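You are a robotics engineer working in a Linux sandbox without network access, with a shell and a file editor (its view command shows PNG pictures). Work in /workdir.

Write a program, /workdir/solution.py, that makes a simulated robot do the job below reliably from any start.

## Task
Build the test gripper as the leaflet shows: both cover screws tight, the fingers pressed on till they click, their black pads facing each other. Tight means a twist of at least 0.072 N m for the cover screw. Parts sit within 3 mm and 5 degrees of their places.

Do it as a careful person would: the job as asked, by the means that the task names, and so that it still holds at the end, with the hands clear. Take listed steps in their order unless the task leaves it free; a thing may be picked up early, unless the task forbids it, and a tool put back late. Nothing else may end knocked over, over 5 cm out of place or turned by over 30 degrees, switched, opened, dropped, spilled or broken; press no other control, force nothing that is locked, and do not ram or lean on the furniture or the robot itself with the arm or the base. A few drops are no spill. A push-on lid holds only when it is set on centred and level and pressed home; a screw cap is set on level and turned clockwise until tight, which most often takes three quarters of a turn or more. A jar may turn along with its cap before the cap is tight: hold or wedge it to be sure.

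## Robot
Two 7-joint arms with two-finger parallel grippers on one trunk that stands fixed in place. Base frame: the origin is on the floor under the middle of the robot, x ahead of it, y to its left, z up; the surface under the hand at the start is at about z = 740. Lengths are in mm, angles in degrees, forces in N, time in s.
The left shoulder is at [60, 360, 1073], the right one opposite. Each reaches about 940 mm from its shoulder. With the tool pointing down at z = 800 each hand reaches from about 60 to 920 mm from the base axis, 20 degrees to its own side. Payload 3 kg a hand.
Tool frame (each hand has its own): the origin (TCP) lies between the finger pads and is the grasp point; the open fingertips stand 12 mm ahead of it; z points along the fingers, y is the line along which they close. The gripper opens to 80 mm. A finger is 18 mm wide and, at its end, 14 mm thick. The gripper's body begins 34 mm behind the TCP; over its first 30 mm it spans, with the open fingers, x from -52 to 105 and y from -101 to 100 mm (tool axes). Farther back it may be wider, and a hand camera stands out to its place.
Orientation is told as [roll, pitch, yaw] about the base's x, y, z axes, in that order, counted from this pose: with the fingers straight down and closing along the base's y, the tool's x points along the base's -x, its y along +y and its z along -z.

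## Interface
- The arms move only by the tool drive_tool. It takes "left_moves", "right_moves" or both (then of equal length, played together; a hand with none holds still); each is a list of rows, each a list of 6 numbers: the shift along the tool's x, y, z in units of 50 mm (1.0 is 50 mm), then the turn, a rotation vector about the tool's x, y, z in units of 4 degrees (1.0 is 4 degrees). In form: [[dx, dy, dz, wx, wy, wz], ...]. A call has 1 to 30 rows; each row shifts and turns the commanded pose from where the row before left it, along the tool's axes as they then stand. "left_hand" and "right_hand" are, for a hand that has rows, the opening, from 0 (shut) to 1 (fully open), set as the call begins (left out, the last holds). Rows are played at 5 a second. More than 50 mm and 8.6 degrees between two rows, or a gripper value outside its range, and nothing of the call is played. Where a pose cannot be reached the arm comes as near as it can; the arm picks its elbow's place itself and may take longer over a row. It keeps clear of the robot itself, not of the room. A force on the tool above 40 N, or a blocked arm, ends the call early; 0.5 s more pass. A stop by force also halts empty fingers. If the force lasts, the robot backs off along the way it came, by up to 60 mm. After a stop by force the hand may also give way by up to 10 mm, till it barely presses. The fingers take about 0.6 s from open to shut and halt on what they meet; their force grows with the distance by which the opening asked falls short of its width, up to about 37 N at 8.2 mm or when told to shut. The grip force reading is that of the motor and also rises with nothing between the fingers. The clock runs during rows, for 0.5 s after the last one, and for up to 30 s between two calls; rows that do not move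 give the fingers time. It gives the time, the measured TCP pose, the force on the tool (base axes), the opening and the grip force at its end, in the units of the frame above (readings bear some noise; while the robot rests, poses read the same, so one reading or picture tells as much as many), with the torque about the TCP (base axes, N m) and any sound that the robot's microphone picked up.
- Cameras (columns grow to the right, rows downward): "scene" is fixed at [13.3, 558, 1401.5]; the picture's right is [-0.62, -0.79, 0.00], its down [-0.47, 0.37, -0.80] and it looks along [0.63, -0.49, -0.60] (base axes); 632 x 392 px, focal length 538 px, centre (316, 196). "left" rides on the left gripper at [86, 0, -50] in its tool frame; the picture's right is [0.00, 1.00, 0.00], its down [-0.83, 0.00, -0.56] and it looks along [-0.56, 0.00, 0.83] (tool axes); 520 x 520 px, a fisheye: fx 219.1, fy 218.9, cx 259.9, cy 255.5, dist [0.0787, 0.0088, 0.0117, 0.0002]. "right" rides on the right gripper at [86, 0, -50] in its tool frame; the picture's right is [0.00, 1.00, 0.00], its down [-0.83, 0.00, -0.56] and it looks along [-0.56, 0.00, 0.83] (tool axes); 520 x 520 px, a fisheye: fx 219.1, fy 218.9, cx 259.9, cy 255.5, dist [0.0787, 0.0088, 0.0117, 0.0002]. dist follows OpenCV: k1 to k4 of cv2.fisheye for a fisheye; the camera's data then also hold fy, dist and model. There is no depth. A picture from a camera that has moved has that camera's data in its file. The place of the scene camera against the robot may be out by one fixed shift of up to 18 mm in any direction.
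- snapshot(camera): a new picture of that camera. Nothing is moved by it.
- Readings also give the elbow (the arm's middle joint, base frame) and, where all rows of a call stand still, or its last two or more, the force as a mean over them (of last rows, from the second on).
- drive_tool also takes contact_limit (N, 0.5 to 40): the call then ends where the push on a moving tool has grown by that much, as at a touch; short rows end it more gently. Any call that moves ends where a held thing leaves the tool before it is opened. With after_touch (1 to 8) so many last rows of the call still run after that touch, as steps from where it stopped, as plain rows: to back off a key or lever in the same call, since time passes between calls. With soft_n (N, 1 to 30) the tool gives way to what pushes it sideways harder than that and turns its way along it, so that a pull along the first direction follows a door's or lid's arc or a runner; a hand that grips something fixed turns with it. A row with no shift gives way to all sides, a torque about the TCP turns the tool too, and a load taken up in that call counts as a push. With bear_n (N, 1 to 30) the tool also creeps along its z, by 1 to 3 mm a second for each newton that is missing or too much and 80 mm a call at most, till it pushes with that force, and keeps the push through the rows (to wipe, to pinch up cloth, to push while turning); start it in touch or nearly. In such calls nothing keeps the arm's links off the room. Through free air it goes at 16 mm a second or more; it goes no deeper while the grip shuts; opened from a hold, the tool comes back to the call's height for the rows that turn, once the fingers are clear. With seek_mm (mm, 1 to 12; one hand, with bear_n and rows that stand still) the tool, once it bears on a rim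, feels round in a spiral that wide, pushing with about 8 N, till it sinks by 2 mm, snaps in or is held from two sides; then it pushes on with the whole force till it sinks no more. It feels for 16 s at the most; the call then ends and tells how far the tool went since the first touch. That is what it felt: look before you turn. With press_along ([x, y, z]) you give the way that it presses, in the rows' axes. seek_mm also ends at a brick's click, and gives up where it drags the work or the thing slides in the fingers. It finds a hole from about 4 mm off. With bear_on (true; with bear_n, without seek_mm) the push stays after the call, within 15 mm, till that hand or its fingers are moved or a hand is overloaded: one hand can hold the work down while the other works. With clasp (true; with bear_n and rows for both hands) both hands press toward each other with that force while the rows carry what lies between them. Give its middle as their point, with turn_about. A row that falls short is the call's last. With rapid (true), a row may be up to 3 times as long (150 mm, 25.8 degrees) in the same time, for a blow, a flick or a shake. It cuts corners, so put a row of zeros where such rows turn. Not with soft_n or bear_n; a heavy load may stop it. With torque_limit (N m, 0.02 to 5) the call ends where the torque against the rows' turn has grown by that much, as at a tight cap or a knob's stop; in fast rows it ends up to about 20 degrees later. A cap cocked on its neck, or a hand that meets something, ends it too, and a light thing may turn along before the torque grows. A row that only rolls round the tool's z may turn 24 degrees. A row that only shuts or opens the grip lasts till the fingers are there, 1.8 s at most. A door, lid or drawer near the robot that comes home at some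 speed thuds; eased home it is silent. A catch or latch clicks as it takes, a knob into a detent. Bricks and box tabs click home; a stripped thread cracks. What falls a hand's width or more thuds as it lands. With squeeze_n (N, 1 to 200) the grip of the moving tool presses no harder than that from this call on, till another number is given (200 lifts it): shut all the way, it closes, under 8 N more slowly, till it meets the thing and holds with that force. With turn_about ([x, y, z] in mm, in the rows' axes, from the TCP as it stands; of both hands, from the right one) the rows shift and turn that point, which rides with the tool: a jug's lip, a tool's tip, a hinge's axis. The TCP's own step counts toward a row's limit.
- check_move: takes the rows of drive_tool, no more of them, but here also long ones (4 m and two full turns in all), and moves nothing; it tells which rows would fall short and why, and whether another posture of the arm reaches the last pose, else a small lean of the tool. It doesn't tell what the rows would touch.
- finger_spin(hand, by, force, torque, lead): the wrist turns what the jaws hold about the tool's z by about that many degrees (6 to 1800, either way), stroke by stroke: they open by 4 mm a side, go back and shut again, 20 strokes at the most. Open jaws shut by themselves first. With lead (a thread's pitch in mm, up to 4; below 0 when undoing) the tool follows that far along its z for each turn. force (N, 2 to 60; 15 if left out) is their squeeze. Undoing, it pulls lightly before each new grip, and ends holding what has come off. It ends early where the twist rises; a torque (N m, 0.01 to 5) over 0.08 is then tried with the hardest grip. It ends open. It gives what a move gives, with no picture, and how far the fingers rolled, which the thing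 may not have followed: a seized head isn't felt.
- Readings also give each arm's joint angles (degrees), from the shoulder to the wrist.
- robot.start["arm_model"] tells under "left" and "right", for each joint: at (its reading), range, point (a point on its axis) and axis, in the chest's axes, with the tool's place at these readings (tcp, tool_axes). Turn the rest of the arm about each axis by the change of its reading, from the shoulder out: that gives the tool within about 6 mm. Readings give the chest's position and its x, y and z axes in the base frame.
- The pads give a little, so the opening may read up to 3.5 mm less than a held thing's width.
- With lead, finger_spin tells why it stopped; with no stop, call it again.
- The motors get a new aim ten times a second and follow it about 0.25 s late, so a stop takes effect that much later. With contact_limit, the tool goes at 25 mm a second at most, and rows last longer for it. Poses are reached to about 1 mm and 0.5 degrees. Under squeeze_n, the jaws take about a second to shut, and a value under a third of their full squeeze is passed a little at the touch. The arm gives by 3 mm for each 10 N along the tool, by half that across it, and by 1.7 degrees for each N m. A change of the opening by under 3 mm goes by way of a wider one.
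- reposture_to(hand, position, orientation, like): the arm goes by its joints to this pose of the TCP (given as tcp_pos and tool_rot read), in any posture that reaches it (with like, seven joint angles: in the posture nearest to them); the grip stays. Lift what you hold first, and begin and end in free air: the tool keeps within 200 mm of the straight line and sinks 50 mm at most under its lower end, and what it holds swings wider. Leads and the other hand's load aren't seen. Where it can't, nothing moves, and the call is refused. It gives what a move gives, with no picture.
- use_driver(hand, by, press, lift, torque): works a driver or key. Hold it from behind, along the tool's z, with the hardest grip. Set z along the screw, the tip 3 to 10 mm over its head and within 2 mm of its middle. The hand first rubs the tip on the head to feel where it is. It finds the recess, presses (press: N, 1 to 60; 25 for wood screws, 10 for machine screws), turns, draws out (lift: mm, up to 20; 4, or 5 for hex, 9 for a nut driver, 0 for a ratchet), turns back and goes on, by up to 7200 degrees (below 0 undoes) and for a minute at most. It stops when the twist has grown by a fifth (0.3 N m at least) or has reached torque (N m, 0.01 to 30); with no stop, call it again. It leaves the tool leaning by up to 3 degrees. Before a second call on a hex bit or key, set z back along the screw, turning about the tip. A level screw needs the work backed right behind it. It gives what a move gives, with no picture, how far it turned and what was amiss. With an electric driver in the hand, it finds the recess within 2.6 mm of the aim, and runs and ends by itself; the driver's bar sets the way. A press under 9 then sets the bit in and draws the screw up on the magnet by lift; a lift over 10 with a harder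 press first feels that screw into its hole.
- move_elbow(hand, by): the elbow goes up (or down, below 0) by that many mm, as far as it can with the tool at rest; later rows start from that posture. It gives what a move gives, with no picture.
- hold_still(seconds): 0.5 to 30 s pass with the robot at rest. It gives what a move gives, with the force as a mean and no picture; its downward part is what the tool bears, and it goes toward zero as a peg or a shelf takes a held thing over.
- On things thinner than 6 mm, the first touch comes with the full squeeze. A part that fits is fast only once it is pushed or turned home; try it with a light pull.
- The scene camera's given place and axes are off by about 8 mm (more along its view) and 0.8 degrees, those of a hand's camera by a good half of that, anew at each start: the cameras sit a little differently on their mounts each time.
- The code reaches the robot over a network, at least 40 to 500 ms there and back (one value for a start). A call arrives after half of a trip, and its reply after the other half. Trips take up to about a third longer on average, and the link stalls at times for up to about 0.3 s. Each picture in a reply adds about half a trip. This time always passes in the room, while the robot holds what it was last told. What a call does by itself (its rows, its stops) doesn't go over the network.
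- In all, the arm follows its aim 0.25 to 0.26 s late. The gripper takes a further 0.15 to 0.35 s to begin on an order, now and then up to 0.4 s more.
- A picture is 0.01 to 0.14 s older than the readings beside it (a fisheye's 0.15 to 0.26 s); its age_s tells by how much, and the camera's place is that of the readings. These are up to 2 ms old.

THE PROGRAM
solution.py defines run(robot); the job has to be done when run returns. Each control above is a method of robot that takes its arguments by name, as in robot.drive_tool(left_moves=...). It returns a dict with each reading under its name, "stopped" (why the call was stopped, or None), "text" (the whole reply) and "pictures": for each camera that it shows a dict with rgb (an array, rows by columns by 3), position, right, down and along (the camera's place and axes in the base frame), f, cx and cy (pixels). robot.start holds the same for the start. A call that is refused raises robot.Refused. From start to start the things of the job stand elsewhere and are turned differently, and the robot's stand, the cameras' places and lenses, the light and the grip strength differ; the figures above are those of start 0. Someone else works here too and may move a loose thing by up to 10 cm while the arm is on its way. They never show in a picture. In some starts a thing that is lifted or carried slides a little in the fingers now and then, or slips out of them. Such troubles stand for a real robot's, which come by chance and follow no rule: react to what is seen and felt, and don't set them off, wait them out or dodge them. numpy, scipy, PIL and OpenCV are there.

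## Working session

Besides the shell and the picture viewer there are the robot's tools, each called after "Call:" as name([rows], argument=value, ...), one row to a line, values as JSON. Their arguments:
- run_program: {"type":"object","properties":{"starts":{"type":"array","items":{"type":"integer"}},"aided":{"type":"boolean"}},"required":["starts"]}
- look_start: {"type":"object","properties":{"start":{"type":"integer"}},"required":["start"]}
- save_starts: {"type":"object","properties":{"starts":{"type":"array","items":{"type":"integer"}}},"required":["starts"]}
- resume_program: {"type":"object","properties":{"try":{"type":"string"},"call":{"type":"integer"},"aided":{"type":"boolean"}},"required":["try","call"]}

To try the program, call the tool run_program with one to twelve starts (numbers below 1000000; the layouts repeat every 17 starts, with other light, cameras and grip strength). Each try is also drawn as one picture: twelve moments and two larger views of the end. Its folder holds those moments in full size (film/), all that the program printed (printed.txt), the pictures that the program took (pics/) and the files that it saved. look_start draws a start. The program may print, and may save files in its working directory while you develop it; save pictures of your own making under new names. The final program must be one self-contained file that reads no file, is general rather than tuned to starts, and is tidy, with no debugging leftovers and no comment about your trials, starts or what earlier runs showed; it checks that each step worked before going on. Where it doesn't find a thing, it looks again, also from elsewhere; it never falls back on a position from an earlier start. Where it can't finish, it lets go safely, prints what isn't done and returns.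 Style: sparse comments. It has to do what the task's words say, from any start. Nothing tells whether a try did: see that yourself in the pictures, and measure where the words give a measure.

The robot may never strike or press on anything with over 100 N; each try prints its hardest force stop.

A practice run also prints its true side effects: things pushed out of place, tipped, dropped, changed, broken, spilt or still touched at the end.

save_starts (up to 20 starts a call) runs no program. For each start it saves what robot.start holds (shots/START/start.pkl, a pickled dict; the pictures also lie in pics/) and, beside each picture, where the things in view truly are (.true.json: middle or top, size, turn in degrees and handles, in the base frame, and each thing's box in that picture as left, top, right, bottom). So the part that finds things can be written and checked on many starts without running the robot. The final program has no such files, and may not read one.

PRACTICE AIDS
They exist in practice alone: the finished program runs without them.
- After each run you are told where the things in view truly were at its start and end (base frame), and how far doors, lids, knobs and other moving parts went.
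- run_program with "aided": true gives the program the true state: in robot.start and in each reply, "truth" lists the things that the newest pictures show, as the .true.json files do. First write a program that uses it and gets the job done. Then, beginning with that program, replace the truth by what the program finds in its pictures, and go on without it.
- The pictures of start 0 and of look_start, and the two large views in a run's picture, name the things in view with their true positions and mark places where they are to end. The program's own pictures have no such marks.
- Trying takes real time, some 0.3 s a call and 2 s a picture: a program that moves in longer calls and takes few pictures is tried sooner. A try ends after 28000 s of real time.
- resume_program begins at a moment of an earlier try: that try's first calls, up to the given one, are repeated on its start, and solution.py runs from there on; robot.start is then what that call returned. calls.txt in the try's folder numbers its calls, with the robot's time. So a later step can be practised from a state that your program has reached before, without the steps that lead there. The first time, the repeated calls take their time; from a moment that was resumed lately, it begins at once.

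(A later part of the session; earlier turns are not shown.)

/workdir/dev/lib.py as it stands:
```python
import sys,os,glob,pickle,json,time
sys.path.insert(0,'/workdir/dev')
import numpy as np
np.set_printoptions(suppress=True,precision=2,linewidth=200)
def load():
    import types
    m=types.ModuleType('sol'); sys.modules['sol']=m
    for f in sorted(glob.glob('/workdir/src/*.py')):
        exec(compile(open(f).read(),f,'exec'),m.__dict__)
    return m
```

```bash
cd /workdir; cut -c1-190 runs/024_start3/log.txt | head -130
```

```text
   0    0 survey ((270, 90), (-70, 130), 0, (64, 56), 200)
  26   33 tuned [('left', array([ 1.47, -3.68,  0.43, -0.09, -0.69, -0.08])), ('right', array([-0.74,  0.8 , -7.03, -0.02,  0.2 , -0.13]))] level 749.35
  26   33   tuned [('left', array([ 1.48, -3.76,  0.48, -0.15, -0.69, -0.09])), ('right', array([-0.8 ,  0.61, -6.92, -0.13,  0.21, -0.15]))] level 749.49
  26   33 discover 8 [('body', [581, -82, 773]), ('cover', [627, -304, 761]), ('screwdriver', [455, -274, 761]), ('finger', [438, 195, 783]), ('finger', [379, 81, 783]), ('pinion', [417, -7,
  26   33 ===== 0 stand the body ready cpu 13 wall 57
  32   55       locate body 0.76 [581.23 -81.82 796.18] yaw 1.3 tilt 0.4 err [ 0.2  0.3 -0.1] true yaw -179 tilt 0
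  32   55     plan body right price 3.1 grip 0 w54 open 70 lean 0>0 [558.23   1.1  795.48] yaw 0.0 tilt 0.0
  39   66       hover 0.79 [-0.8 -0.   0. ] off [-0.3 -0.1 -0.3]
  40   67       grasped right 53.9
  45   73       hold body 0.77 moved [-0.7 -0.  -0.1] [-0.1 -0.2  0. ] gap 53.9 origin [ -1.   -0.1 -12.4] err [-0.2  0.   0.7] 
  47   77       ! drive_ ['stopped in row 4 (right hand): the force on the tool changed by as much as was asked; the commanded pose now l'] [558.9   0.8 784.3] F [-0.2 -1.2 -5.4]
  75  122   tuned [('left', array([ 1.88, -3.68,  0.36, -0.08, -0.78,  0.08])), ('right', array([-0.73,  0.7 , -6.99, -0.05,  0.25, -0.06]))] level 749.46
  75  122 ===== 1 put the pinion in cpu 16 wall 157
  81  132       locate pinion 0.85 [416.46  -6.38 750.38] yaw 2.1 tilt 0.0 err [-0.5  0.6  0.9] true yaw 103 tilt 0
  81  132   plan pinion left price 3.9 grip 0 w21 open 37 lean 0>0 [558.28   0.68 784.22] yaw -44.9 tilt 0.0
  84  138   TROUBLE in pick the pinion is not where it was
  84  138 recover
  97  160       locate pinion 0.01 [406.03 -13.32 750.21] yaw 0.0 tilt 0.0 err [-51.  -49.3   0.7] true yaw 109 tilt 0
  97  160         tuned [('right', array([-0.72,  0.84, -7.03,  0.  ,  0.24, -0.04]))] level 749.11
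  97  160       discover 2 [('pinion', [457, 36, 755])] n 10
 104  177       locate pinion 0.77 [456.77  36.08 750.12] yaw 2.1 tilt 0.0 err [-0.2  0.1  0.6] true yaw 109 tilt 0
 104  177   plan pinion left price 4.2 grip 0 w21 open 37 lean 0>1 [558.19   0.66 784.03] yaw -74.7 tilt 0.6
 115  194     hover 0.72 [0.6 0.1 0. ] off [ 0.1 -0.6  0.5]
 116  196     grasped left 18.6
 121  203     hold pinion 0.85 moved [-0.1  0.1 -1.5] [-0.   3.2  0. ] gap 18.6 origin [ 0.8  0.1 13. ] err [0.  0.7 0.8] 
 121  203     track 0.66 moved [-0.1 -0.1] 0.4 [558.1    0.47 796.05] yaw -0.1 tilt 0.6
 128  212     ! drive_ ['stopped in row 6 (left hand): the force on the tool changed by as much as was asked; the commanded pose now li'] [558.8   0.1 808.9] F [-0.3  0.2  0.4]
 131  214     hold pinion 0.81 moved [-0.   0.  -0.1] [-0.1  1.5  0. ] gap 18.6 origin [ 1.1  0.1 12.9] err [-0.2  1.   0.8] 
 131  214     track 0.63 moved [ 0.  -0.1] 0.1 [558.11   0.39 796.07] yaw 0.0 tilt 0.6
 136  219     ! drive_ ['stopped in row 4 (left hand): the force on the tool changed by as much as was asked; the commanded pose now li'] [558.2   0.2 808.8] F [-0.9  0.5  1.3]
 139  221     hold pinion 0.83 moved [ 0.  0. -0.] [-0.1  0.2  0. ] gap 18.6 origin [ 1.1  0.2 12.8] err [-0.6  1.5  1.4] 
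 139  221     track 0.61 moved [ 0.1 -0. ] 0.1 [558.19   0.38 796.1 ] yaw 0.1 tilt 0.5
 146  228     ! drive_ ['stopped in row 4 (left hand): the force on the tool changed by as much as was asked; the commanded pose now li'] [560.    0.3 808.6] F [-0.5 -0.8 -0.1]
 149  231     hold pinion 0.85 moved [ 0.   0.  -0.1] [-0.2  0.6  0. ] gap 18.6 origin [ 1.3  0.2 12.7] err [-0.1  1.4  1.7] 
 149  231     track 0.63 moved [-0.1 -0. ] 0.1 [558.06   0.33 796.14] yaw 0.1 tilt 0.5
 156  238     ! drive_ ['stopped in row 5 (left hand): the force on the tool changed by as much as was asked; the commanded pose now li'] [557.7   1.4 808. ] F [-0.3  1.7  1.4]
 159  240     hold pinion 0.83 moved [ 0.  0. -0.] [-0.1  0.2  0. ] gap 18.6 origin [ 1.4  0.3 12.7] err [-0.5  1.5  1. ] 
 159  240     track 0.60 moved [ 0.  -0.1] 0.1 [558.09   0.2  796.17] yaw 0.1 tilt 0.5
 166  248     ! drive_ ['stopped in row 5 (left hand): the force on the tool changed by as much as was asked; the commanded pose now li'] [558.3   1.7 807.7] F [-0.2  0.1  0.3]
 169  250     hold pinion 0.85 moved [ 0. -0. -0.] [-0.1  0.1  0. ] gap 18.6 origin [ 1.4  0.3 12.6] err [-0.6  1.2  1. ] 
 169  250     track 0.64 moved [ 0.1 -0. ] 0.1 [558.14   0.19 796.2 ] yaw 0.2 tilt 0.4
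 176  258     ! drive_ ['stopped in row 6 (left hand): the force on the tool changed by as much as was asked; the commanded pose now li'] [558.5  -0.5 808.7] F [-0.5 -0.2 -0.6]
 179  260     hold pinion 0.84 moved [-0. -0. -0.] [-0.1  0.2  0. ] gap 18.6 origin [ 1.4  0.3 12.6] err [0.  1.6 1.6] 
 179  260     track 0.63 moved [0.1 0.1] 0.3 [558.28   0.27 796.22] yaw -0.0 tilt 0.4
 186  267     ! drive_ ['stopped in row 6 (left hand): the force on the tool changed by as much as was asked; the commanded pose now li'] [560.4   0.4 808.5] F [-0.4  0.9  0. ]
 189  270     hold pinion 0.89 moved [-0.1 -0.  -0.1] [-0.1  1.3  0. ] gap 18.6 origin [ 1.6  0.3 12.5] err [-0.5  1.3  1.3] 
 189  270     track 0.65 moved [-0.1 -0.1] 0.2 [558.2    0.19 796.25] yaw 0.2 tilt 0.4
 195  276     ! drive_ ['stopped in row 5 (left hand): the force on the tool changed by as much as was asked; the commanded pose now li'] [558.4   2.4 807.4] F [-0.1  0.3 -0.3]
 198  278     hold pinion 0.89 moved [ 0. -0.  0.] [-0.  0.  0.] gap 18.6 origin [ 1.7  0.3 12.5] err [-0.2  2.1  0.9] 
 198  278     track 0.66 moved [-0.   0.2] 0.0 [558.19   0.35 796.27] yaw 0.2 tilt 0.3
 203  285   inserted [-1.74  0.48  1.44] yaw -0.3 tilt 0.2 F [-1.4  0.7  4.8]
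 212  299   track 0.78 moved [-0.1  0.3] 0.1 [558.06   0.67 796.22] yaw 0.1 tilt 0.4
 212  299   seated True pinion [-0.1  0.1  0.5] 0.1 m 0.64 err [-0.  -0.1  1.3] true yaw 31 tilt 0
 212  299 ===== 2 put the first rack in cpu 22 wall 359
 218  309       locate rack 0.67 [678.09 104.88 749.74] yaw 102.3 tilt 0.1 err [-0.1 -0.  -0.3] true yaw 103 tilt 0
 218  309   plan rack left price 2.1 grip 0 w14 open 30 lean 0>0 [593.07   0.8  784.23] yaw -179.9 tilt 0.4
 230  323     hover 0.60 [ 0.  -0.7 -0. ] off [-0.1 -0.4  0.3]
 231  324     grasped left 13.4
 236  332     hold rack 0.52 moved [-0.5 -0.  -0.5] [0.1 2.  0.7] gap 13.4 origin [ 0.4 -0.1 29.7] err [-0.8 -0.1  1.5] 
 236  332     track 0.74 moved [-0.   0.1] 0.0 [558.03   0.77 796.22] yaw 0.0 tilt 0.4
 243  341   inserted [0.81 0.64 0.09] yaw -0.1 tilt 0.3 F [-1.1  1.   4.7]
 251  354   track 0.79 moved [ 0.2 -0.1] 0.1 [558.19   0.66 796.19] yaw 0.2 tilt 0.4
 251  354   seated True rack [0.4 0.4 0. ] 0.3 m 0.67 err [0.2 0.4 0.2] true yaw -180 tilt 0
 251  354 ===== 3 put the second rack in cpu 24 wall 426
 257  364       locate rack 0.64 [736.92 -54.67 739.86] yaw 72.0 tilt 0.2 err [-0.  -0.2 -0.1] true yaw 72 tilt 0
 257  364   plan rack right price 7.6 grip 0 w14 open 30 lean 0>0 [523.19   0.63 784.19] yaw 0.2 tilt 0.4
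 270  384     hover 0.70 [ 0.3  0.4 -0. ] off [ 0.3 -0.3 -0.8]
 271  385     grasped right 13.6
 276  392     hold rack 0.66 moved [ 0.8 -0.   0.3] [ 0.1 -4.7 -0.3] gap 13.6 origin [-1.3 -0.  29.5] err [-0.3  0.1  3.6] 
 276  392     track 0.79 moved [0.3 0. ] 0.3 [558.46   0.66 796.19] yaw 0.4 tilt 0.4
 279  398   inserted [-1.09  0.35  0.45] yaw -0.1 tilt 0.4 F [-1.5 -1.8  3.8]
 287  412   track 0.75 moved [-0.2  0. ] 0.2 [558.27   0.69 796.17] yaw 0.2 tilt 0.4
 287  412   seated True rack [-0.2  0.1  0.2] 0.8 m 0.72 err [-0.3 -0.2  0.2] true yaw 0 tilt 0
 287  412 ===== 4 line the racks up cpu 26 wall 476
 296  426   track 0.74 moved [-0.3 -0.2] 0.0 [557.97   0.49 796.13] yaw 0.2 tilt 0.3
 296  426 centred [np.float64(34.7), np.float64(-34.9)] ['err [0.1 0.5 0.1] true yaw -180 tilt 0', 'err [-0.4 -0.6  0.1] true yaw 0 tilt 0']
 296  426 ===== 5 put the cover on cpu 26 wall 489
 302  437       locate cover 0.81 [ 626.96 -303.53  757.8 ] yaw 90.1 tilt 0.1 err [-0.   0.5 -0.2] true yaw -90 tilt 0
 302  437   plan cover right price 3.5 grip 0 w54 open 70 lean 0>0 [557.97   0.49 796.13] yaw 0.2 tilt 0.3
 310  447     hover 0.83 [-0.   0.3  0. ] off [-0.2 -0.2 -0.4]
 311  449     grasped right 53.2
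 316  457     hold cover 0.81 moved [ 0.6  0.  -0.4] [0.1 0.1 0.2] gap 53.2 origin [ 0.5  0.  12.2] err [ 0.3 -0.3  0.3] 
 316  457     track 0.65 moved [0.1 0.4] 0.1 [558.03   0.85 796.13] yaw 0.3 tilt 0.3
 326  469   inserted [ 0.75 -0.16  0.39] yaw -0.2 tilt 0.1 F [-1.2 -1.8  3.9]
 335  483   track 0.68 moved [ 0.2 -0.5] 0.0 [558.19   0.32 796.12] yaw 0.3 tilt 0.3
 335  483   seated True cover [ 0.3  0.5 -0.3] 0.3 m 0.78 err [-0.5 -0.2 -0.2] true yaw -180 tilt 0
 335  483 ===== 6 put the first screw in cpu 28 wall 546
 346  500       locate screw 0.58 [413.58 -86.59 749.12] yaw 0.8 tilt 0.1 err [ 0.6  0.4 -0.9] true yaw -17 tilt 0
 346  500   plan screw right price 2.9 grip 0 w9 open 25 lean 0>0 [615.19   0.66 793.13] yaw 0.3 tilt 0.3
 360  522     hover 0.46 [-0.1 -0.2  0. ] off [ 0.  -0.2 -0. ]
 361  524     grasped right 8.4
 366  531     hold screw 0.60 moved [ 0.1 -0.1 -0.1] [  0.6 -18.3   0.1] gap 8.4 origin [-7.6 -0.4 23.1] err [-3.9  1.9 -0. ] 
 366  531     track 0.90 moved [-0.1  0.7] 0.2 [558.11   1.07 796.12] yaw 0.2 tilt 0.3
 373  540     ! drive_ ['stopped in row 6 (right hand): the force on the tool changed by as much as was asked; the commanded pose now l'] [614.7   1.7 825.1] F [-1.5  0.   0.8]
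 376  543     hold screw 0.39 moved [ 0.1  0.  -0. ] [-0.  -0.4 -0. ] gap 8.4 origin [-7.7 -0.3 23.1] err [-3.9  1.6 -1.2] 
 376  543     track 0.77 moved [ 0.1 -0.2] 0.0 [558.21   0.91 796.12] yaw 0.2 tilt 0.3
 383  550     ! drive_ ['stopped in row 7 (right hand): the force on the tool changed by as much as was asked; the commanded pose now l'] [615.5   1.  824.9] F [-1.1  0.4  0.6]
 386  553     hold screw 0.48 moved [ 0.  -0.3  0.2] [ 0.7 -0.1  0.2] gap 8.4 origin [-7.7 -0.9 23.3] err [-4.1  1.9 -1.7] 
 386  553     track 0.80 moved [-0.  0.] 0.0 [558.16   0.94 796.12] yaw 0.2 tilt 0.3
 390  558     ! drive_ ['stopped in row 6 (right hand): the force on the tool changed by as much as was asked; the commanded pose now l'] [615.5   0.2 824.8] F [-0.5  1.   0.4]
 393  560     hold screw 0.49 moved [ 0. -0.  0.] [ 0.4 -0.1  0.1] gap 8.4 origin [-7.7 -1.1 23.3] err [-4.   2.1 -1.6] 
 393  560     track 0.80 moved [ 0.1 -0. ] 0.0 [558.29   0.89 796.12] yaw 0.3 tilt 0.3
 400  568     ! drive_ ['stopped in row 7 (right hand): the force on the tool changed by as much as was asked; the commanded pose now l'] [614.    0.6 824.6] F [-0.6 -0.6 -0.4]
 403  570     hold screw 0.48 moved [ 0.   0.  -0.1] [0.2 0.6 0. ] gap 8.4 origin [-7.5 -1.2 23.2] err [-3.3  2.2 -1.3] 
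 403  570     track 0.81 moved [-0.  -0.1] 0.0 [558.25   0.77 796.12] yaw 0.3 tilt 0.3
 408  577     ! drive_ ['stopped in row 7 (right hand): the force on the tool changed by as much as was asked; the commanded pose now l'] [615.2   1.9 824.7] F [-1.2  0.5  0.8]
 411  579     hold screw 0.49 moved [ 0.   0.  -0.1] [0.  0.8 0. ] gap 8.4 origin [-7.2 -1.2 23.3] err [-3.6  1.8 -2.2] 
 411  579     track 0.78 moved [-0.1  0.1] 0.0 [558.17   0.86 796.12] yaw 0.3 tilt 0.3
 417  586     ! drive_ ['stopped in row 7 (right hand): the force on the tool changed by as much as was asked; the commanded pose now l'] [613.8   0.3 824.7] F [-0.5  0.3  0.7]
 420  589     hold screw 0.50 moved [ 0. -0.  0.] [0.1 0.4 0. ] gap 8.4 origin [-7.  -1.2 23.3] err [-3.5  2.4 -1.8] 
 420  589     track 0.77 moved [0.  0.1] 0.1 [558.21   0.97 796.13] yaw 0.2 tilt 0.3
 427  596     ! drive_ ['stopped in row 5 (right hand): the force on the tool changed by as much as was asked; the commanded pose now l'] [616.3   0.8 824.7] F [-0.1  0.2  1.2]
 430  599     hold screw 0.49 moved [ 0.  -0.1 -0.1] [0.1 0.9 0. ] gap 8.4 origin [-6.5 -1.3 23.3] err [-3.3  2.3 -1.4] 
 430  599     track 0.80 moved [0.1 0.1] 0.0 [558.27   1.1  796.13] yaw 0.3 tilt 0.3
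 437  606     ! drive_ ['stopped in row 7 (right hand): the force on the tool changed by as much as was asked; the commanded pose now l'] [616.1   3.4 824.7] F [-0.6 -0.3 -0.2]
 440  609     hold screw 0.48 moved [ 0.   0.  -0.1] [-0.   0.3 -0. ] gap 8.4 origin [-6.4 -1.3 23.2] err [-3.4  1.7 -1.1] 
 440  609     track 0.77 moved [-0.2 -0.1] 0.0 [558.12   0.98 796.13] yaw 0.2 tilt 0.3
 444  614     ! drive_ ['stopped in row 7 (right hand): the force on the tool changed by as much as was asked; the commanded pose now l'] [613.9   3.3 824.8] F [-0.3  0.4 -0.2]
 447  617     hold screw 0.47 moved [ 0. -0. -0.] [-0.2  0.2 -0. ] gap 8.4 origin [-6.3 -1.3 23.3] err [-2.7  2.  -1.5] 
 447  617     track 0.79 moved [0.2 0.1] 0.0 [558.3    1.04 796.13] yaw 0.2 tilt 0.3
 450  621     ! drive_ ['stopped in row 5 (right hand): the force on the tool changed by as much as was asked; the commanded pose now l'] [613.3   0.6 824.9] F [ 0.  -0.1 -0.4]
 453  623     hold screw 0.45 moved [ 0. -0. -0.] [-0.1  0.3 -0. ] gap 8.4 origin [-6.1 -1.2 23.3] err [-3.2  2.2 -0.7] 
 453  623     track 0.80 moved [0.2 0.1] 0.0 [558.47   1.11 796.13] yaw 0.2 tilt 0.3
 459  630     ! drive_ ['stopped in row 6 (right hand): the force on the tool changed by as much as was asked; the commanded pose now l'] [614.3  -0.8 824.9] F [ 0.1 -0.8  0.8]
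 462  632     hold screw 0.47 moved [0.  0.1 0.6] [-0.1 -7.  -0. ] gap 8.4 origin [-8.9 -1.2 23. ] err [-4.1  2.  -1.9] 
 462  632     track 0.81 moved [0.  0.1] 0.1 [558.51   1.19 796.13] yaw 0.1 tilt 0.3
 466  638     ! drive_ ['stopped in row 8 (right hand): the force on the tool changed by as much as was asked; the commanded pose now l'] [615.3  -0.2 824. ] F [-0.1  0.4  0.7]
 467  639   TROUBLE in insert the screw does not go in
 467  639 recover
 473  647     hold screw 0.53 moved [-0.1  0.2 -0.1] [-0.1 -2.2 -0. ] gap 8.4 origin [-9.8 -0.9 22.6] err [-5.1  1.9 -2.2] 
```

```bash
cd /workdir; cut -c1-170 runs/024_start3/log.txt | sed -n '131,175p'; ls runs/024_start3 runs/024_start3/pics | head -30; cat dev/sheet.py; cat dev/tools.py
```

```text
 490  678       locate screw 0.58 [420.87 -90.23 751.92] yaw -24.1 tilt 81.5 err [-0.3  0.4  0.3] true yaw 31 tilt 80
 490  678   plan screw left price 21.3 grip 2 w9 open 25 lean 1>80 [502.26   1.06 793.12] yaw -134.5 tilt 0.3
 497  698     hover 0.52 [ 0.  -0.2  0. ] off [-0.2  0.  -0.3]
 498  699     grasped left 8.3
 503  708     hold screw 0.64 moved [-7.9 -0.   1.8] [ 0.1 -0.5  0. ] gap 8.2 origin [-28.5  -0.   12.7] err [ 0.7  0.9 -7.4] 
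 503  708     track 0.83 moved [-1.  -0.8] 0.2 [557.54   0.38 796.14] yaw 0.4 tilt 0.3
 506  713     ! drive_ ['stopped in row 9 (left hand): the force on the tool changed by as much as was asked; the commanded pose now li'] [499.5  -7.2 824.5] F [-0.3 -0.3
 506  713   inserted [0.6  1.62 1.31] yaw 1.5 tilt 0.2 F [-0.3 -0.3  0. ]
 515  729   track 0.65 moved [-1.5  0.3] 0.2 [556.06   0.65 796.13] yaw 0.2 tilt 0.3
 515  729 TROUBLE in mount the screw does not sit in its place
 515  729 recover
 521  739     look_round
 530  756       track 0.50 moved [ 0.6 -0.1] 0.1 [556.69   0.54 796.14] yaw 0.2 tilt 0.3
 530  756       locate screw 0.50 [500.76  -1.57 803.97] yaw -75.8 tilt 81.4 err [-0.4  0.1  0.3] true yaw -168 tilt 76
 530  756         tuned [('left', array([ 1.43, -3.98,  0.32, -0.23, -0.68, -0.09]))] level 749.80
 530  756       discover 3 [] n 10
 539  774       locate screw 0.54 [500.69  -1.56 804.81] yaw -75.6 tilt 81.4 err [-0.5  0.1  1.2] true yaw -168 tilt 76
 539  774   seated False screw [10.5  1.8 10.5] 81.3 m 0.29 err [-0.5  0.1  1.2] true yaw -168 tilt 76
 539  774   plan screw left price 23.1 grip 0 w9 open 25 lean 26>55 [515.58   0.64 795.39] yaw -159.4 tilt 1.5
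 547  790     hover 0.60 [-0.5  0.2 -0. ] off [0.2 0.1 0. ]
 548  792     grasped left 8.0
 551  794   TROUBLE in insert drive_tool was refused: row 15 steps farther than a row can; nothing moved
 551  794 recover
 558  801     hold screw 0.50 moved [ 0.  -0.1 -0.8] [ 0.1 -7.8 -0. ] gap 8.0 origin [-15.7  -0.1  13.7] err [-0.4 -0.3  1.8] 
 573  828       locate screw 0.47 [501.7   -1.68 804.89] yaw -70.7 tilt 81.4 err [-0.2  0.7  1.2] true yaw -159 tilt 74
 573  828   seated False screw [ 9.8  2.  10.7] 81.3 m 0.22 err [-0.2  0.7  1.2] true yaw -159 tilt 74
 573  828   plan screw right price 19.3 grip 2 w9 open 25 lean 53>12 [515.58   0.64 795.39] yaw 20.6 tilt 1.5
 586  856     hover 0.53 [-0.3  0.  -0. ] off [ 0.6 -0.1 -0.4]
 587  858     grasped right 8.3
 590  860   TROUBLE in insert drive_tool was refused: row 15 steps farther than a row can; nothing moved
 590  860 recover
 596  871     hold screw 0.69 moved [-0.1  0.2  0.1] [-0.3  0.3  0. ] gap 8.2 origin [ 4.1  0.3 22. ] err [-0.4  0.9 -0.3] 
 598  874     ! drive_ ['stopped in row 4 (right hand): the force on the tool changed by as much as was asked; the commanded pose now l'] [494.3  16.9 817.7] F [-0.5  0.1
 611  899       locate screw 0.53 [502.49  -1.8  805.23] yaw -71.4 tilt 81.5 err [-0.3  0.6  1.6] true yaw -159 tilt 79
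 611  899   seated False screw [ 9.3  2.1 11. ] 81.3 m 0.26 err [-0.3  0.6  1.6] true yaw -159 tilt 79
 611  899   plan screw right price 21.0 grip 4 w9 open 25 lean 53>12 [595.41   1.37 794.19] yaw 20.6 tilt 1.5
 622  925     hover 0.58 [-0.9  0.1 -0. ] off [-0.2 -0.4  0.2]
 623  927     grasped right 8.0
 626  929   TROUBLE in insert drive_tool was refused: row 15 steps farther than a row can; nothing moved
 626  929 recover
 632  940     hold screw 0.71 moved [-0.1  0.1 -0.6] [-0.2  1.2  0.1] gap 8.0 origin [ 2.2  0.2 22.7] err [-0.   0.9  1.9] 
 647  968       locate screw 0.55 [502.62  -1.55 805.27] yaw -72.0 tilt 81.5 err [-0.1  0.9  1.6] true yaw -160 tilt 79
 647  968   seated False screw [ 9.2  1.8 11.1] 81.3 m 0.24 err [-0.1  0.9  1.6] true yaw -160 tilt 79
 647  968   plan screw right price 21.5 grip 4 w9 open 25 lean 53>12 [595.41   1.37 794.19] yaw 20.6 tilt 1.5
 661  996     hover 0.59 [-0.2 -0.  -0. ] off [0.3 0.3 0.8]
runs/024_start3:
calls.txt
d
film
film.png
log.txt
o
pics
printed.txt
solution.py
step00.pkl
step01.pkl
step02.pkl
step03.pkl
step04.pkl
step05.pkl
step06.pkl

runs/024_start3/pics:
000_left.json
000_left.png
000_right.json
000_right.png
000_scene.json
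000_scene.png
005_left.json
005_left.png
008_left.json
008_left.png
012_left.json
import sys,glob,cv2,numpy as np
d=sys.argv[1]; a,b=(int(sys.argv[2]),int(sys.argv[3])) if len(sys.argv)>2 else (0,9999)
ims=[cv2.imread(f) for f in sorted(glob.glob(f'/workdir/runs/{d}/o/*.png')) if a<=int(f.split('/')[-1][:4])<=b][:48]; n=min(8,len(ims))
while len(ims)%n: ims.append(ims[0]*0)
cv2.imwrite('/tmp/s.png',np.vstack([np.hstack(ims[k:k+n]) for k in range(0,len(ims),n)]))
from lib import *
sol=load(); globals().update({k:v for k,v in sol.__dict__.items() if not k.startswith("__")})
def overlay(pairs,name,n=4,size=380,others=(),dots=True,pad=8):
    ims=[]
    for v,t in pairs:
        sh,uv,nn=outline(v,t,others); c=v.project(carry(t.place(v),t.shape.middle)); h=(np.abs(uv-c).max() if len(uv) else 60)+pad; s=size/2/h
        m=cv2.warpAffine(v.rgb,np.array([[s,0,size/2-s*c[0]],[0,s,size/2-s*c[1]]]),(size,size),flags=cv2.INTER_CUBIC)
        m=(255*(m/255.)**0.7).astype(np.uint8)
        if dots:
            for p in (uv-c)*s+size/2: cv2.circle(m,(int(p[0]*16),int(p[1]*16)),12,(0,255,255),-1,cv2.LINE_AA,4)
        ims.append(m[::-1,::-1])
    tile(ims,name,n)
def tile(ims,name,n):
    ims=list(ims); n=min(n,len(ims))
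    while len(ims)%n: ims.append(ims[0]*0)
    cv2.imwrite(name,np.vstack([np.hstack(ims[k:k+n]) for k in range(0,len(ims),n)])[:,:,::-1])
def ortho(v,T,w,h,res,grid=10):
    u=(np.arange(int(w/res))-(w/res-1)/2)*res; y=(np.arange(int(h/res))-(h/res-1)/2)*res
    P=T[:3,3]+u[None,:,None]*T[:3,0]-y[:,None,None]*T[:3,1]
    uv=v.project(P).astype(np.float32); m=cv2.remap(v.rgb,uv,None,cv2.INTER_CUBIC); m=(255*(m/255.)**0.7).astype(np.uint8)
    H,W=m.shape[:2]
    if grid:
        for k in range(-40,41):
            for j in range(-40,41): cv2.circle(m,(int(W/2+k*grid/res),int(H/2+j*grid/res)),1,(255,0,0) if k*j else (0,0,255),-1)
    return m
def ps(T): return '%s yaw %.1f tilt %.1f'%(T[:3,3].round(2),heading(T[:3,0]),min(angle(T[:3,2],Z),angle(T[:3,2],-Z)))
def pack(v): return dict(pic=dict(rgb=v.rgb,f=v.focal[0],fy=v.focal[1],cx=v.centre[0],cy=v.centre[1],dist=v.fisheye,model='fisheye' if v.fisheye is not None else None),cam=(v.camera.name,v.camera.mount,v.camera.error.copy()),tools=v.tools,gaps=v.gaps)
def unpack(ds,cams=None):
    cams={} if cams is None else cams; out=[]
    for d in ds:
        n,m,e=d['cam']; c=cams.setdefault(n,Camera(n,m)); c.error=e; out.append(View(d['pic'],c,d['tools'],d['gaps']))
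    return out
def odd(state): return [l for l in state['text'].split('\n') if not any(l.startswith(p) for p in ('left_','right_','chest','clock','truth','left joints','right joints'))]
def from_truth(t):
    c=np.array(t['centre']);R=turn(Z,t['yaw'])
    k,S,o={'gripper body':('body',BODY,[0,0,20.3]),'pinion':('pinion',PINION,[0,0,-5.5]),'red cover':('cover',COVER,[0,0,-3]),'jaw rack':('rack',RACK,[-19.5,0,-17]),'gripper finger':('finger',FINGER,[-1.25,0,-33]),'cover screw':('screw',SCREW,[0,0,-9])}.get(t['name'],(None,)*3)
    return k and Thing(k,S,pose(c+R@o,R))
class Counted:
    def __init__(s,robot,n=0): s.r=robot; s.n=n; s.start=robot.start; s.Refused=robot.Refused
    def __getattr__(s,k):
        f=getattr(s.r,k)
        def g(**a):
            s.n+=1; return f(**a)
        return g
class _P(pickle.Pickler):
    def persistent_id(s,o):
        if isinstance(o,Counted): return 'robot'
        if isinstance(o,Shape):
            for k,v in sol.__dict__.items():
                if v is o: return k
    def reducer_override(s,o):
        if isinstance(o,View): o.slopes=None; o.maps={}
        return NotImplemented
def keep(name,obj,n=None):
    with open(name+'.pkl','wb') as f: _P(f).dump(obj)
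    if n is not None: print('CHECKPOINT',name,'call',n)
def restore(path,robot=None):
    class U(pickle.Unpickler):
        def persistent_load(s,k): return robot if k=='robot' else getattr(sol,k)
    return U(open(path,'rb')).load()
def edge_report(pairs,span=2.5,least=20,others=lambda v:()):
    S=pairs[0][1].shape; acc={}
    for v,tt in pairs:
        sh=outline(v,tt,others(v))[0]; o=constraints(v,tt,others(v),span)
        if o is None: continue
        P,m,w=o; T=inverse(v.pose)@tt.place(v); C=carry(T,P); r=(C*m).sum(1); mo=m@T[:3,:3]
        for i,k in enumerate(sh):
            tg=S.tangents[k]; tg=tg*np.sign(tg[np.abs(tg).argmax()]); foot=S.points[k]-tg*(S.points[k]@tg)
            acc.setdefault((tuple(tg.round(2)+0.),tuple(foot.round(1)+0.)),[]).append(np.r_[mo[i],r[i],w[i]])
    for key in sorted(acc):
        a=np.array(acc[key])
        if len(a)<least: continue
        w=a[:,4].copy();d=np.zeros(3)
        for _ in range(8):
            ww=w/(1+((a[:,:3]@d+a[:,3])/.3)**2); d=-np.linalg.solve(a[:,:3].T@(a[:,:3]*ww[:,None])+np.eye(3)*.5,a[:,:3].T@(a[:,3]*ww))
        print('  dir',np.array(key[0]),'at',np.array(key[1]),'d',d,'n',len(a),'w %.2f'%(ww.mean()))
def start_views(i):
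    st=pickle.load(open(f'/workdir/shots/{i}/start.pkl','rb'))
    class Rb: start=st
    rig=Rig(Rb); return rig,{c:rig.view(c,p) for c,p in st['pictures'].items()}
def start_truth(i):
    th={}
    for f in glob.glob(f'/workdir/shots/{i}/pics/*.true.json'):
        for t in json.load(open(f))['things']: th[(t['name'],tuple(t['centre']))]=t
    return list(th.values())
def data(i): return restore(glob.glob(f'/workdir/runs/02[23]_start{i}/data.pkl')[0])
KIND={'gripper body':'body','pinion':'pinion','red cover':'cover','jaw rack':'rack','gripper finger':'finger','cover screw':'screw','kit screwdriver':'driver','gripper kit board':'board','leaflet':'leaflet'}
Camera.grey=np.full(3,130.)
def tuned(i):
    d=data(i); b,errs,greys=restore(f'/tmp/bench{i}.pkl')
    for v,e,g in zip(d['start'],errs,greys): v.camera.error=e; v.camera.grey=g
    return d,b
_data=data
def data(i):
    d=_data(i)
    for v in d['start']+d['survey']+[v for c in d['close'] for v in c[2]]:
        v.hands=[p for n in HANDS for p in hand_parts(n,v.gaps[n],BROW if n==v.camera.name else PALM)]
    return d
```

```bash
cd /workdir; python dev/sheet.py 024_start3 345 400
```

```text
(no output)
```

View /tmp/s.png

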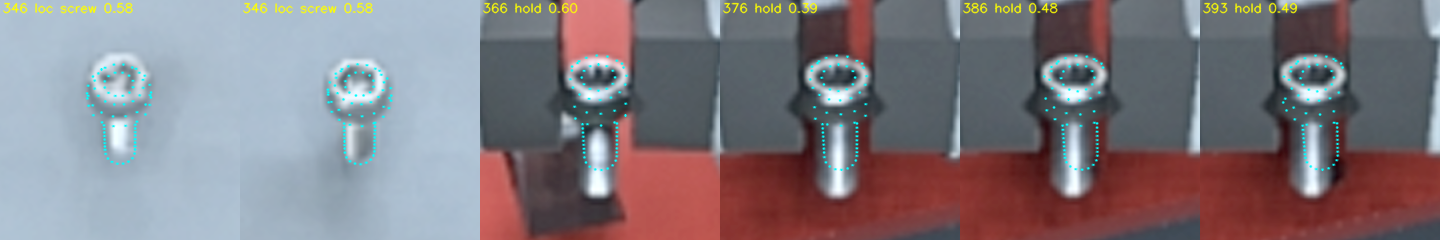

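```bash
cd /workdir; grep -v "track\|! drive_ \['stopped in row [0-9]* (.* hand): the force on the tool changed" runs/024_start12/log.txt | cut -c1-165 | head -110
```

```text
   0    0 survey ((270, 90), (-70, 130), 0, (64, 56), 200)
  26   36 tuned [('left', array([-1.47,  0.31, -1.33,  0.67, -0.15,  0.2 ])), ('right', array([-2.06, -1.95, -5.42,  0.01, -0.04, -0.4 ]))] level 749.45
  26   36   tuned [('left', array([-1.49,  0.25, -1.31,  0.63, -0.14,  0.19])), ('right', array([-2.11, -2.04, -5.33, -0.05, -0.02, -0.39]))] level 749.52
  26   36 discover 8 [('body', [460, -14, 774]), ('cover', [674, -249, 761]), ('screwdriver', [504, -215, 762]), ('finger', [590, 254, 783]), ('finger', [735, 187, 7
  26   36 ===== 0 stand the body ready cpu 25 wall 71
  32   71       locate body 0.77 [460.36 -13.53 796.33] yaw 12.1 tilt 0.1 err [ 0.4 -0.6  0. ] true yaw -168 tilt 0
  32   71     plan body right price 2.5 grip 0 w54 open 70 lean 0>0 [492.62  -3.34 795.52] yaw 0.0 tilt 0.0
  44   88       hover 0.82 [-0.8  0.1  0. ] off [-0.5 -0.1  0.1]
  45   90       grasped right 53.9
  50   99       hold body 0.34 moved [-0.4 -0.4  6.8] [-0.6 -0.1  0.1] gap 53.7 origin [-0.9 -0.5 -5.1] err [ 0.6  0.1 11.8] 
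  80  153 TROUBLE in set_up the body does not stand as it should
  80  153 recover
  91  174       locate body 0.80 [492.38  -3.07 795.86] yaw -0.0 tilt 0.4 err [ 0.4  0.1 -0.4] true yaw 180 tilt 0
  91  174     plan body right price 2.5 grip 0 w54 open 70 lean 0>0 [492.62  -3.34 795.52] yaw 0.0 tilt 0.0
 103  190       hover 0.77 [-0.5 -0.5  0. ] off [-0.5  0.7 -0.7]
 104  192       grasped right 54.3
 109  198       hold body 0.79 moved [-0.4 -0.1 -0.4] [-0.3 -0.  -0. ] gap 54.3 origin [ -1.   -0.1 -13.1] err [-0.3  0.1 -0.1] 
 139  250   tuned [('left', array([-1.26,  0.35, -1.34,  0.68, -0.18,  0.28])), ('right', array([-2.22, -1.98, -5.46,  0.01,  0.09, -0.36]))] level 749.31
 139  250 ===== 1 put the pinion in cpu 32 wall 273
 145  261       locate pinion 0.79 [460.8  122.7  750.15] yaw -3.7 tilt 0.0 err [-0.2 -0.3  0.7] true yaw -35 tilt 0
 145  261   plan pinion left price 3.7 grip 0 w21 open 37 lean 0>0 [493.89  -3.3  784.08] yaw -0.2 tilt 0.0
 157  278     hover 0.80 [-0.2 -0.7  0. ] off [-0.5  0.2  0.5]
 158  279     grasped left 18.3
 163  286     hold pinion 0.79 moved [ 0.   0.  -0.6] [-0.   1.2 -0. ] gap 18.3 origin [-0.2  0.1 13.8] err [-0.3 -0.3  0.4] 
 170  296   inserted [ 0.03 -0.46  0.48] yaw 0.2 tilt 0.2 F [ 0.  -0.8  0.4]
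 179  310   seated True pinion [ 0.  -0.7  0.2] 0.4 m 0.69 err [-0.2  0.1  0.8] true yaw -31 tilt 0
 179  310 ===== 2 put the first rack in cpu 34 wall 335
 185  321       locate rack 0.67 [437.8  227.95 749.33] yaw -60.0 tilt 0.2 err [-0.4  0.  -0.7] true yaw -60 tilt 0
 185  321   plan rack right price 3.5 grip 0 w14 open 30 lean 0>0 [458.85  -3.1  784.08] yaw -0.2 tilt 0.0
 195  341     hover 0.56 [-0.4  0.6  0. ] off [ 0.2  0.  -0.2]
 196  342     grasped right 13.4
 201  349     hold rack 0.67 moved [ 0.1  0.2 -0.5] [ 0.1 -2.4  0.2] gap 13.4 origin [-1.   0.2 29.2] err [-0.6  0.1  0.1] 
 208  359   inserted [-0.53  0.15  0.38] yaw 0.3 tilt 0.4 F [-0.4 -0.5  3. ]
 216  373   seated True rack [-0.5  0.  -0.2] 0.5 m 0.72 err [ 0.2 -0.2 -0.2] true yaw 0 tilt 0
 216  373 ===== 3 put the second rack in cpu 36 wall 407
 223  388       locate rack 0.61 [653.95 304.03 741.02] yaw -95.3 tilt 10.6 err [ 0.3  0.1 -0.7] true yaw -96 tilt 12
 223  388   plan rack left price 3.1 grip 0 w14 open 30 lean 11>0 [529.07  -3.48 784.02] yaw 179.9 tilt 0.0
 234  408     hover 0.64 [-0.2  0.6 -0. ] off [-0.4 -0.5 -0.6]
 235  410     grasped left 13.4
 240  418     hold rack 0.50 moved [-0.7  0.3 -0.1] [-1.2  0.7 -0.7] gap 13.4 origin [-0.7  0.9 29.3] err [ 0.5 -0.1 -0.6] 
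 244  425   inserted [-0.6   0.09 -0.3 ] yaw 0.0 tilt 0.2 F [0.7 0.4 0.9]
 252  439   seated True rack [-0.3  0.3  0.2] 0.8 m 0.67 err [ 0.5 -0.2  0.2] true yaw 179 tilt 0
 252  439 ===== 4 line the racks up cpu 38 wall 466
 261  454 centred [np.float64(-35.2), np.float64(35.2)] ['err [ 0.1 -0.3 -0. ] true yaw 0 tilt 0', 'err [ 0.6 -0.4 -0. ] true yaw 179 tilt 0']
 261  454 ===== 5 put the cover on cpu 38 wall 478
 268  469       locate cover 0.81 [ 674.03 -248.99  757.88] yaw 88.7 tilt 0.1 err [ 0.   0.  -0.1] true yaw -91 tilt 0
 268  469   plan cover right price 3.4 grip 0 w54 open 70 lean 0>0 [493.83  -3.36 795.98] yaw -0.2 tilt 0.0
 276  483     hover 0.83 [0.  0.3 0. ] off [-0.2  0.1 -0.3]
 277  485     grasped right 53.2
 279  489     ! drive_ ['stopped in row 2 (right hand): the held thing left the tool; the commanded pose is now the measured one'] [ 674.7 -248.2  844.9] F [-0.7  0.
 279  489   TROUBLE in insert the right arm did not get there: stopped in row 2 (right hand): the held thing left the tool; the commanded pose is now the measured on
 279  489 recover
 283  501     look_round
 293  518         tuned [('right', array([-2.26, -2.13, -5.35, -0.1 ,  0.06, -0.42]))] level 749.43
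 293  518       discover 3 [('cover', [673, -250, 761])] n 10
 299  531       locate cover 0.79 [ 673.15 -249.86  757.97] yaw 89.2 tilt 0.0 err [ 0.1  0.1 -0. ] true yaw -91 tilt 0
 299  531   plan cover right price 3.4 grip 0 w54 open 70 lean 0>0 [493.16  -2.92 795.47] yaw 0.6 tilt 0.1
 308  546     hover 0.81 [0.  0.2 0. ] off [0.2 0.2 0.7]
 309  548     grasped right 53.2
 314  556     hold cover 0.78 moved [ 0.2  0.1 -0.6] [ 0.5 -0.1 -0.1] gap 53.2 origin [ 0.4 -0.  13.1] err [-0.1  0.4 -0.1] 
 327  572   inserted [ 0.35 -0.13  1.  ] yaw 0.0 tilt 0.3 F [ 0.2  0.2 -1.1]
 335  586   seated True cover [0.5 0.6 0.6] 0.4 m 0.77 err [0.2 0.2 0.1] true yaw 180 tilt 0
 335  586 ===== 6 put the first screw in cpu 43 wall 604
 346  604       locate screw 0.54 [ 668.07 -147.89  749.53] yaw 1.8 tilt 0.1 err [ 1.1  0.1 -0.5] true yaw -42 tilt 0
 346  604   plan screw right price 2.9 grip 0 w9 open 25 lean 0>0 [436.74  -3.41 792.39] yaw 0.1 tilt 0.1
 360  628     hover 0.44 [-1.2  1.1  0. ] off [-0.1 -0.  -0.8]
 361  630     grasped right 8.1
 366  637     hold screw 0.37 moved [ 0.1  0.1 -1.1] [-0.2 -6.4 -0. ] gap 8.1 origin [-2.7  0.1 22.4] err [-0.5  0.3  1. ] 
 374  646     hold screw 0.48 moved [ 0.1  0.2 -0.6] [-0.1  2.3 -0. ] gap 8.1 origin [-1.7  0.3 21.9] err [-0.5 -0.2  1.6] 
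 382  656     hold screw 0.59 moved [-0.   0.4 -0.3] [-0.5  0.  -0. ] gap 8.0 origin [-1.7  1.  21.7] err [ 0.2 -0.7  1.9] 
 391  665     hold screw 0.54 moved [ 0.   0.3 -0.1] [-0.4  0.3 -0. ] gap 8.0 origin [-1.5  1.4 21.5] err [ 0.3 -0.7  1.6] 
 401  675     hold screw 0.53 moved [ 0.   0.1 -0.1] [ 0.1  0.4 -0. ] gap 8.0 origin [-1.3  1.4 21.4] err [ 0.3 -1.1  1.7] 
 408  683     hold screw 0.54 moved [0.  0.1 0. ] [ 0.   0.3 -0. ] gap 8.0 origin [-1.2  1.5 21.4] err [ 0.9 -1.6  1.3] 
 415  691     hold screw 0.50 moved [ 0.  -0.  -0.1] [ 0.2 -0.2  0. ] gap 8.0 origin [-1.3  1.4 21.4] err [ 0.7 -1.8  2. ] 
 425  701     hold screw 0.50 moved [0. 0. 0.] [ 0.1 -0.4  0. ] gap 8.0 origin [-1.4  1.4 21.4] err [ 0.7 -1.4  2.3] 
 430  707     hold screw 0.55 moved [0.  0.1 0. ] [ 0.  -0.3 -0. ] gap 8.0 origin [-1.4  1.5 21.4] err [ 0.1 -1.4  2. ] 
 436  713     hold screw 0.56 moved [0.  0.1 0.1] [-0.1 -0.  -0. ] gap 8.0 origin [-1.4  1.6 21.5] err [-0.1 -1.7  1.1] 
 443  721     hold screw 0.57 moved [ 0. -0. -0.] [-0.  -0.2 -0. ] gap 8.0 origin [-1.5  1.6 21.5] err [ 0.3 -1.3  2. ] 
 450  730   inserted [-1.16 -1.76  1.65] yaw 0.3 tilt 0.4 F [ 0.3  0.3 -0.8]
 458  743   seated True screw [-0.   0.6  1.2] 1.8 m 0.54 err [ 0.7 -0.2  1. ] true yaw -41 tilt 0
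 458  743 ===== 7 put the second screw in cpu 48 wall 809
 469  762       locate screw 0.06 [ 582.7  -272.17  751.45] yaw 2.5 tilt 81.5 err [-18.2  45.4  -0.2] true yaw -142 tilt 80
 469  762         tuned [('right', array([-2.16, -2.12, -5.21, -0.13,  0.03, -0.38]))] level 749.75
 469  762       discover 3 [('screw', [592, -318, 754])] n 10
 481  781       locate screw 0.50 [ 587.32 -310.46  752.65] yaw 119.9 tilt 81.4 err [-0.2 -0.2  1. ] true yaw -142 tilt 80
 481  781   plan screw right price 20.0 grip 2 w9 open 25 lean 1>82 [550.59  -5.27 795.37] yaw -29.8 tilt 3.2
 495  804     hover 0.44 [ 0.2 -0.7 -0. ] off [0.9 0.6 0.4]
 496  806     grasped right 7.9
 501  816     hold screw 0.66 moved [-0.   0.2 -0.2] [-0.2  1.  -0.1] gap 7.9 origin [-19.2   0.2  11.8] err [ 0.9 -0.7  0.9] 
 509  826     hold screw 0.67 moved [ 0.1  0.1 -0.2] [-0.  -0.1  0.2] gap 7.9 origin [-19.1   0.2  11.6] err [ 0.3 -0.5  0.6] 
 518  836     hold screw 0.65 moved [ 0.1  0.  -0.1] [0.  0.2 0.3] gap 7.9 origin [-19.    0.1  11.6] err [ 0.7 -0.1  0.9] 
 525  844     hold screw 0.66 moved [0.1 0.  0.1] [ 0.  -0.6  0.3] gap 7.9 origin [-19.    0.1  11.5] err [0.3 0.1 0.8] 
 535  855     hold screw 0.61 moved [ 0.1 -0.1  0.2] [ 0.1 -0.7  0.1] gap 7.9 origin [-19.1  -0.2  11.5] err [ 0.2 -0.5  0.9] 
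 544  866     hold screw 0.66 moved [ 0. -0.  0.] [0.1 0.6 0.1] gap 7.9 origin [-18.9  -0.3  11.7] err [0.1 0.  0.8] 
 552  875     hold screw 0.60 moved [ 0.1 -0.1  0. ] [ 0.1 -0.9 -0. ] gap 8.0 origin [-19.   -0.4  11.5] err [0.5 0.2 1. ] 
 562  886     hold screw 0.58 moved [ 0.  -0.1  0.1] [ 0.  -0.2 -0. ] gap 8.0 origin [-19.   -0.5  11.5] err [ 0.2 -0.8  0.6] 
 572  897     hold screw 0.63 moved [-0.  -0.   0.1] [-0.  -0.3 -0.2] gap 8.0 origin [-19.1  -0.4  11.4] err [ 0.5 -0.9  0.7] 
 582  908     hold screw 0.57 moved [-0.  -0.  -0.1] [ 0.   0.1 -0.1] gap 7.9 origin [-19.1  -0.4  11.4] err [-0.  -0.1 -0.1] 
 588  915     hold screw 0.57 moved [-0.1 -0.1  0.1] [ 0.1 -0.5 -0.1] gap 7.9 origin [-19.2  -0.5  11.4] err [ 0.1 -0.4  0.2] 
 594  922     hold screw 0.56 moved [-0.   0.1 -0. ] [-0.1 -0.  -0.1] gap 7.9 origin [-19.3  -0.4  11.3] err [ 0.2  0.3 -0.4] 
 600  930   inserted [-0.46 -1.12 -2.34] yaw 3.3 tilt 0.5 F [-0.3  0.4  1.3]
 609  948 recover
 615  958 find_work
 633  998       locate screw 0.69 [542.71  -8.97 803.24] yaw -1.0 tilt 0.1 err [-0.3  0.   1.2] true yaw 106 tilt 0
 633  998   seated False screw [-0.8 -0.9  6.1] 3.2 m 0.69 err [-0.3  0.   1.2] true yaw 106 tilt 0
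 633  998   plan screw None None
 633  998   rearrange
 633  998       plan screw right price 34.5 grip 0 w9 open 25 lean 0>0 [447.9  173.   749.74] yaw -1.0 tilt 0.1
 641 1038         hover 0.60 [-0.1 -0.2  0. ] off [-0.4 -0.1  0.1]
 642 1040         grasped right 7.7
```

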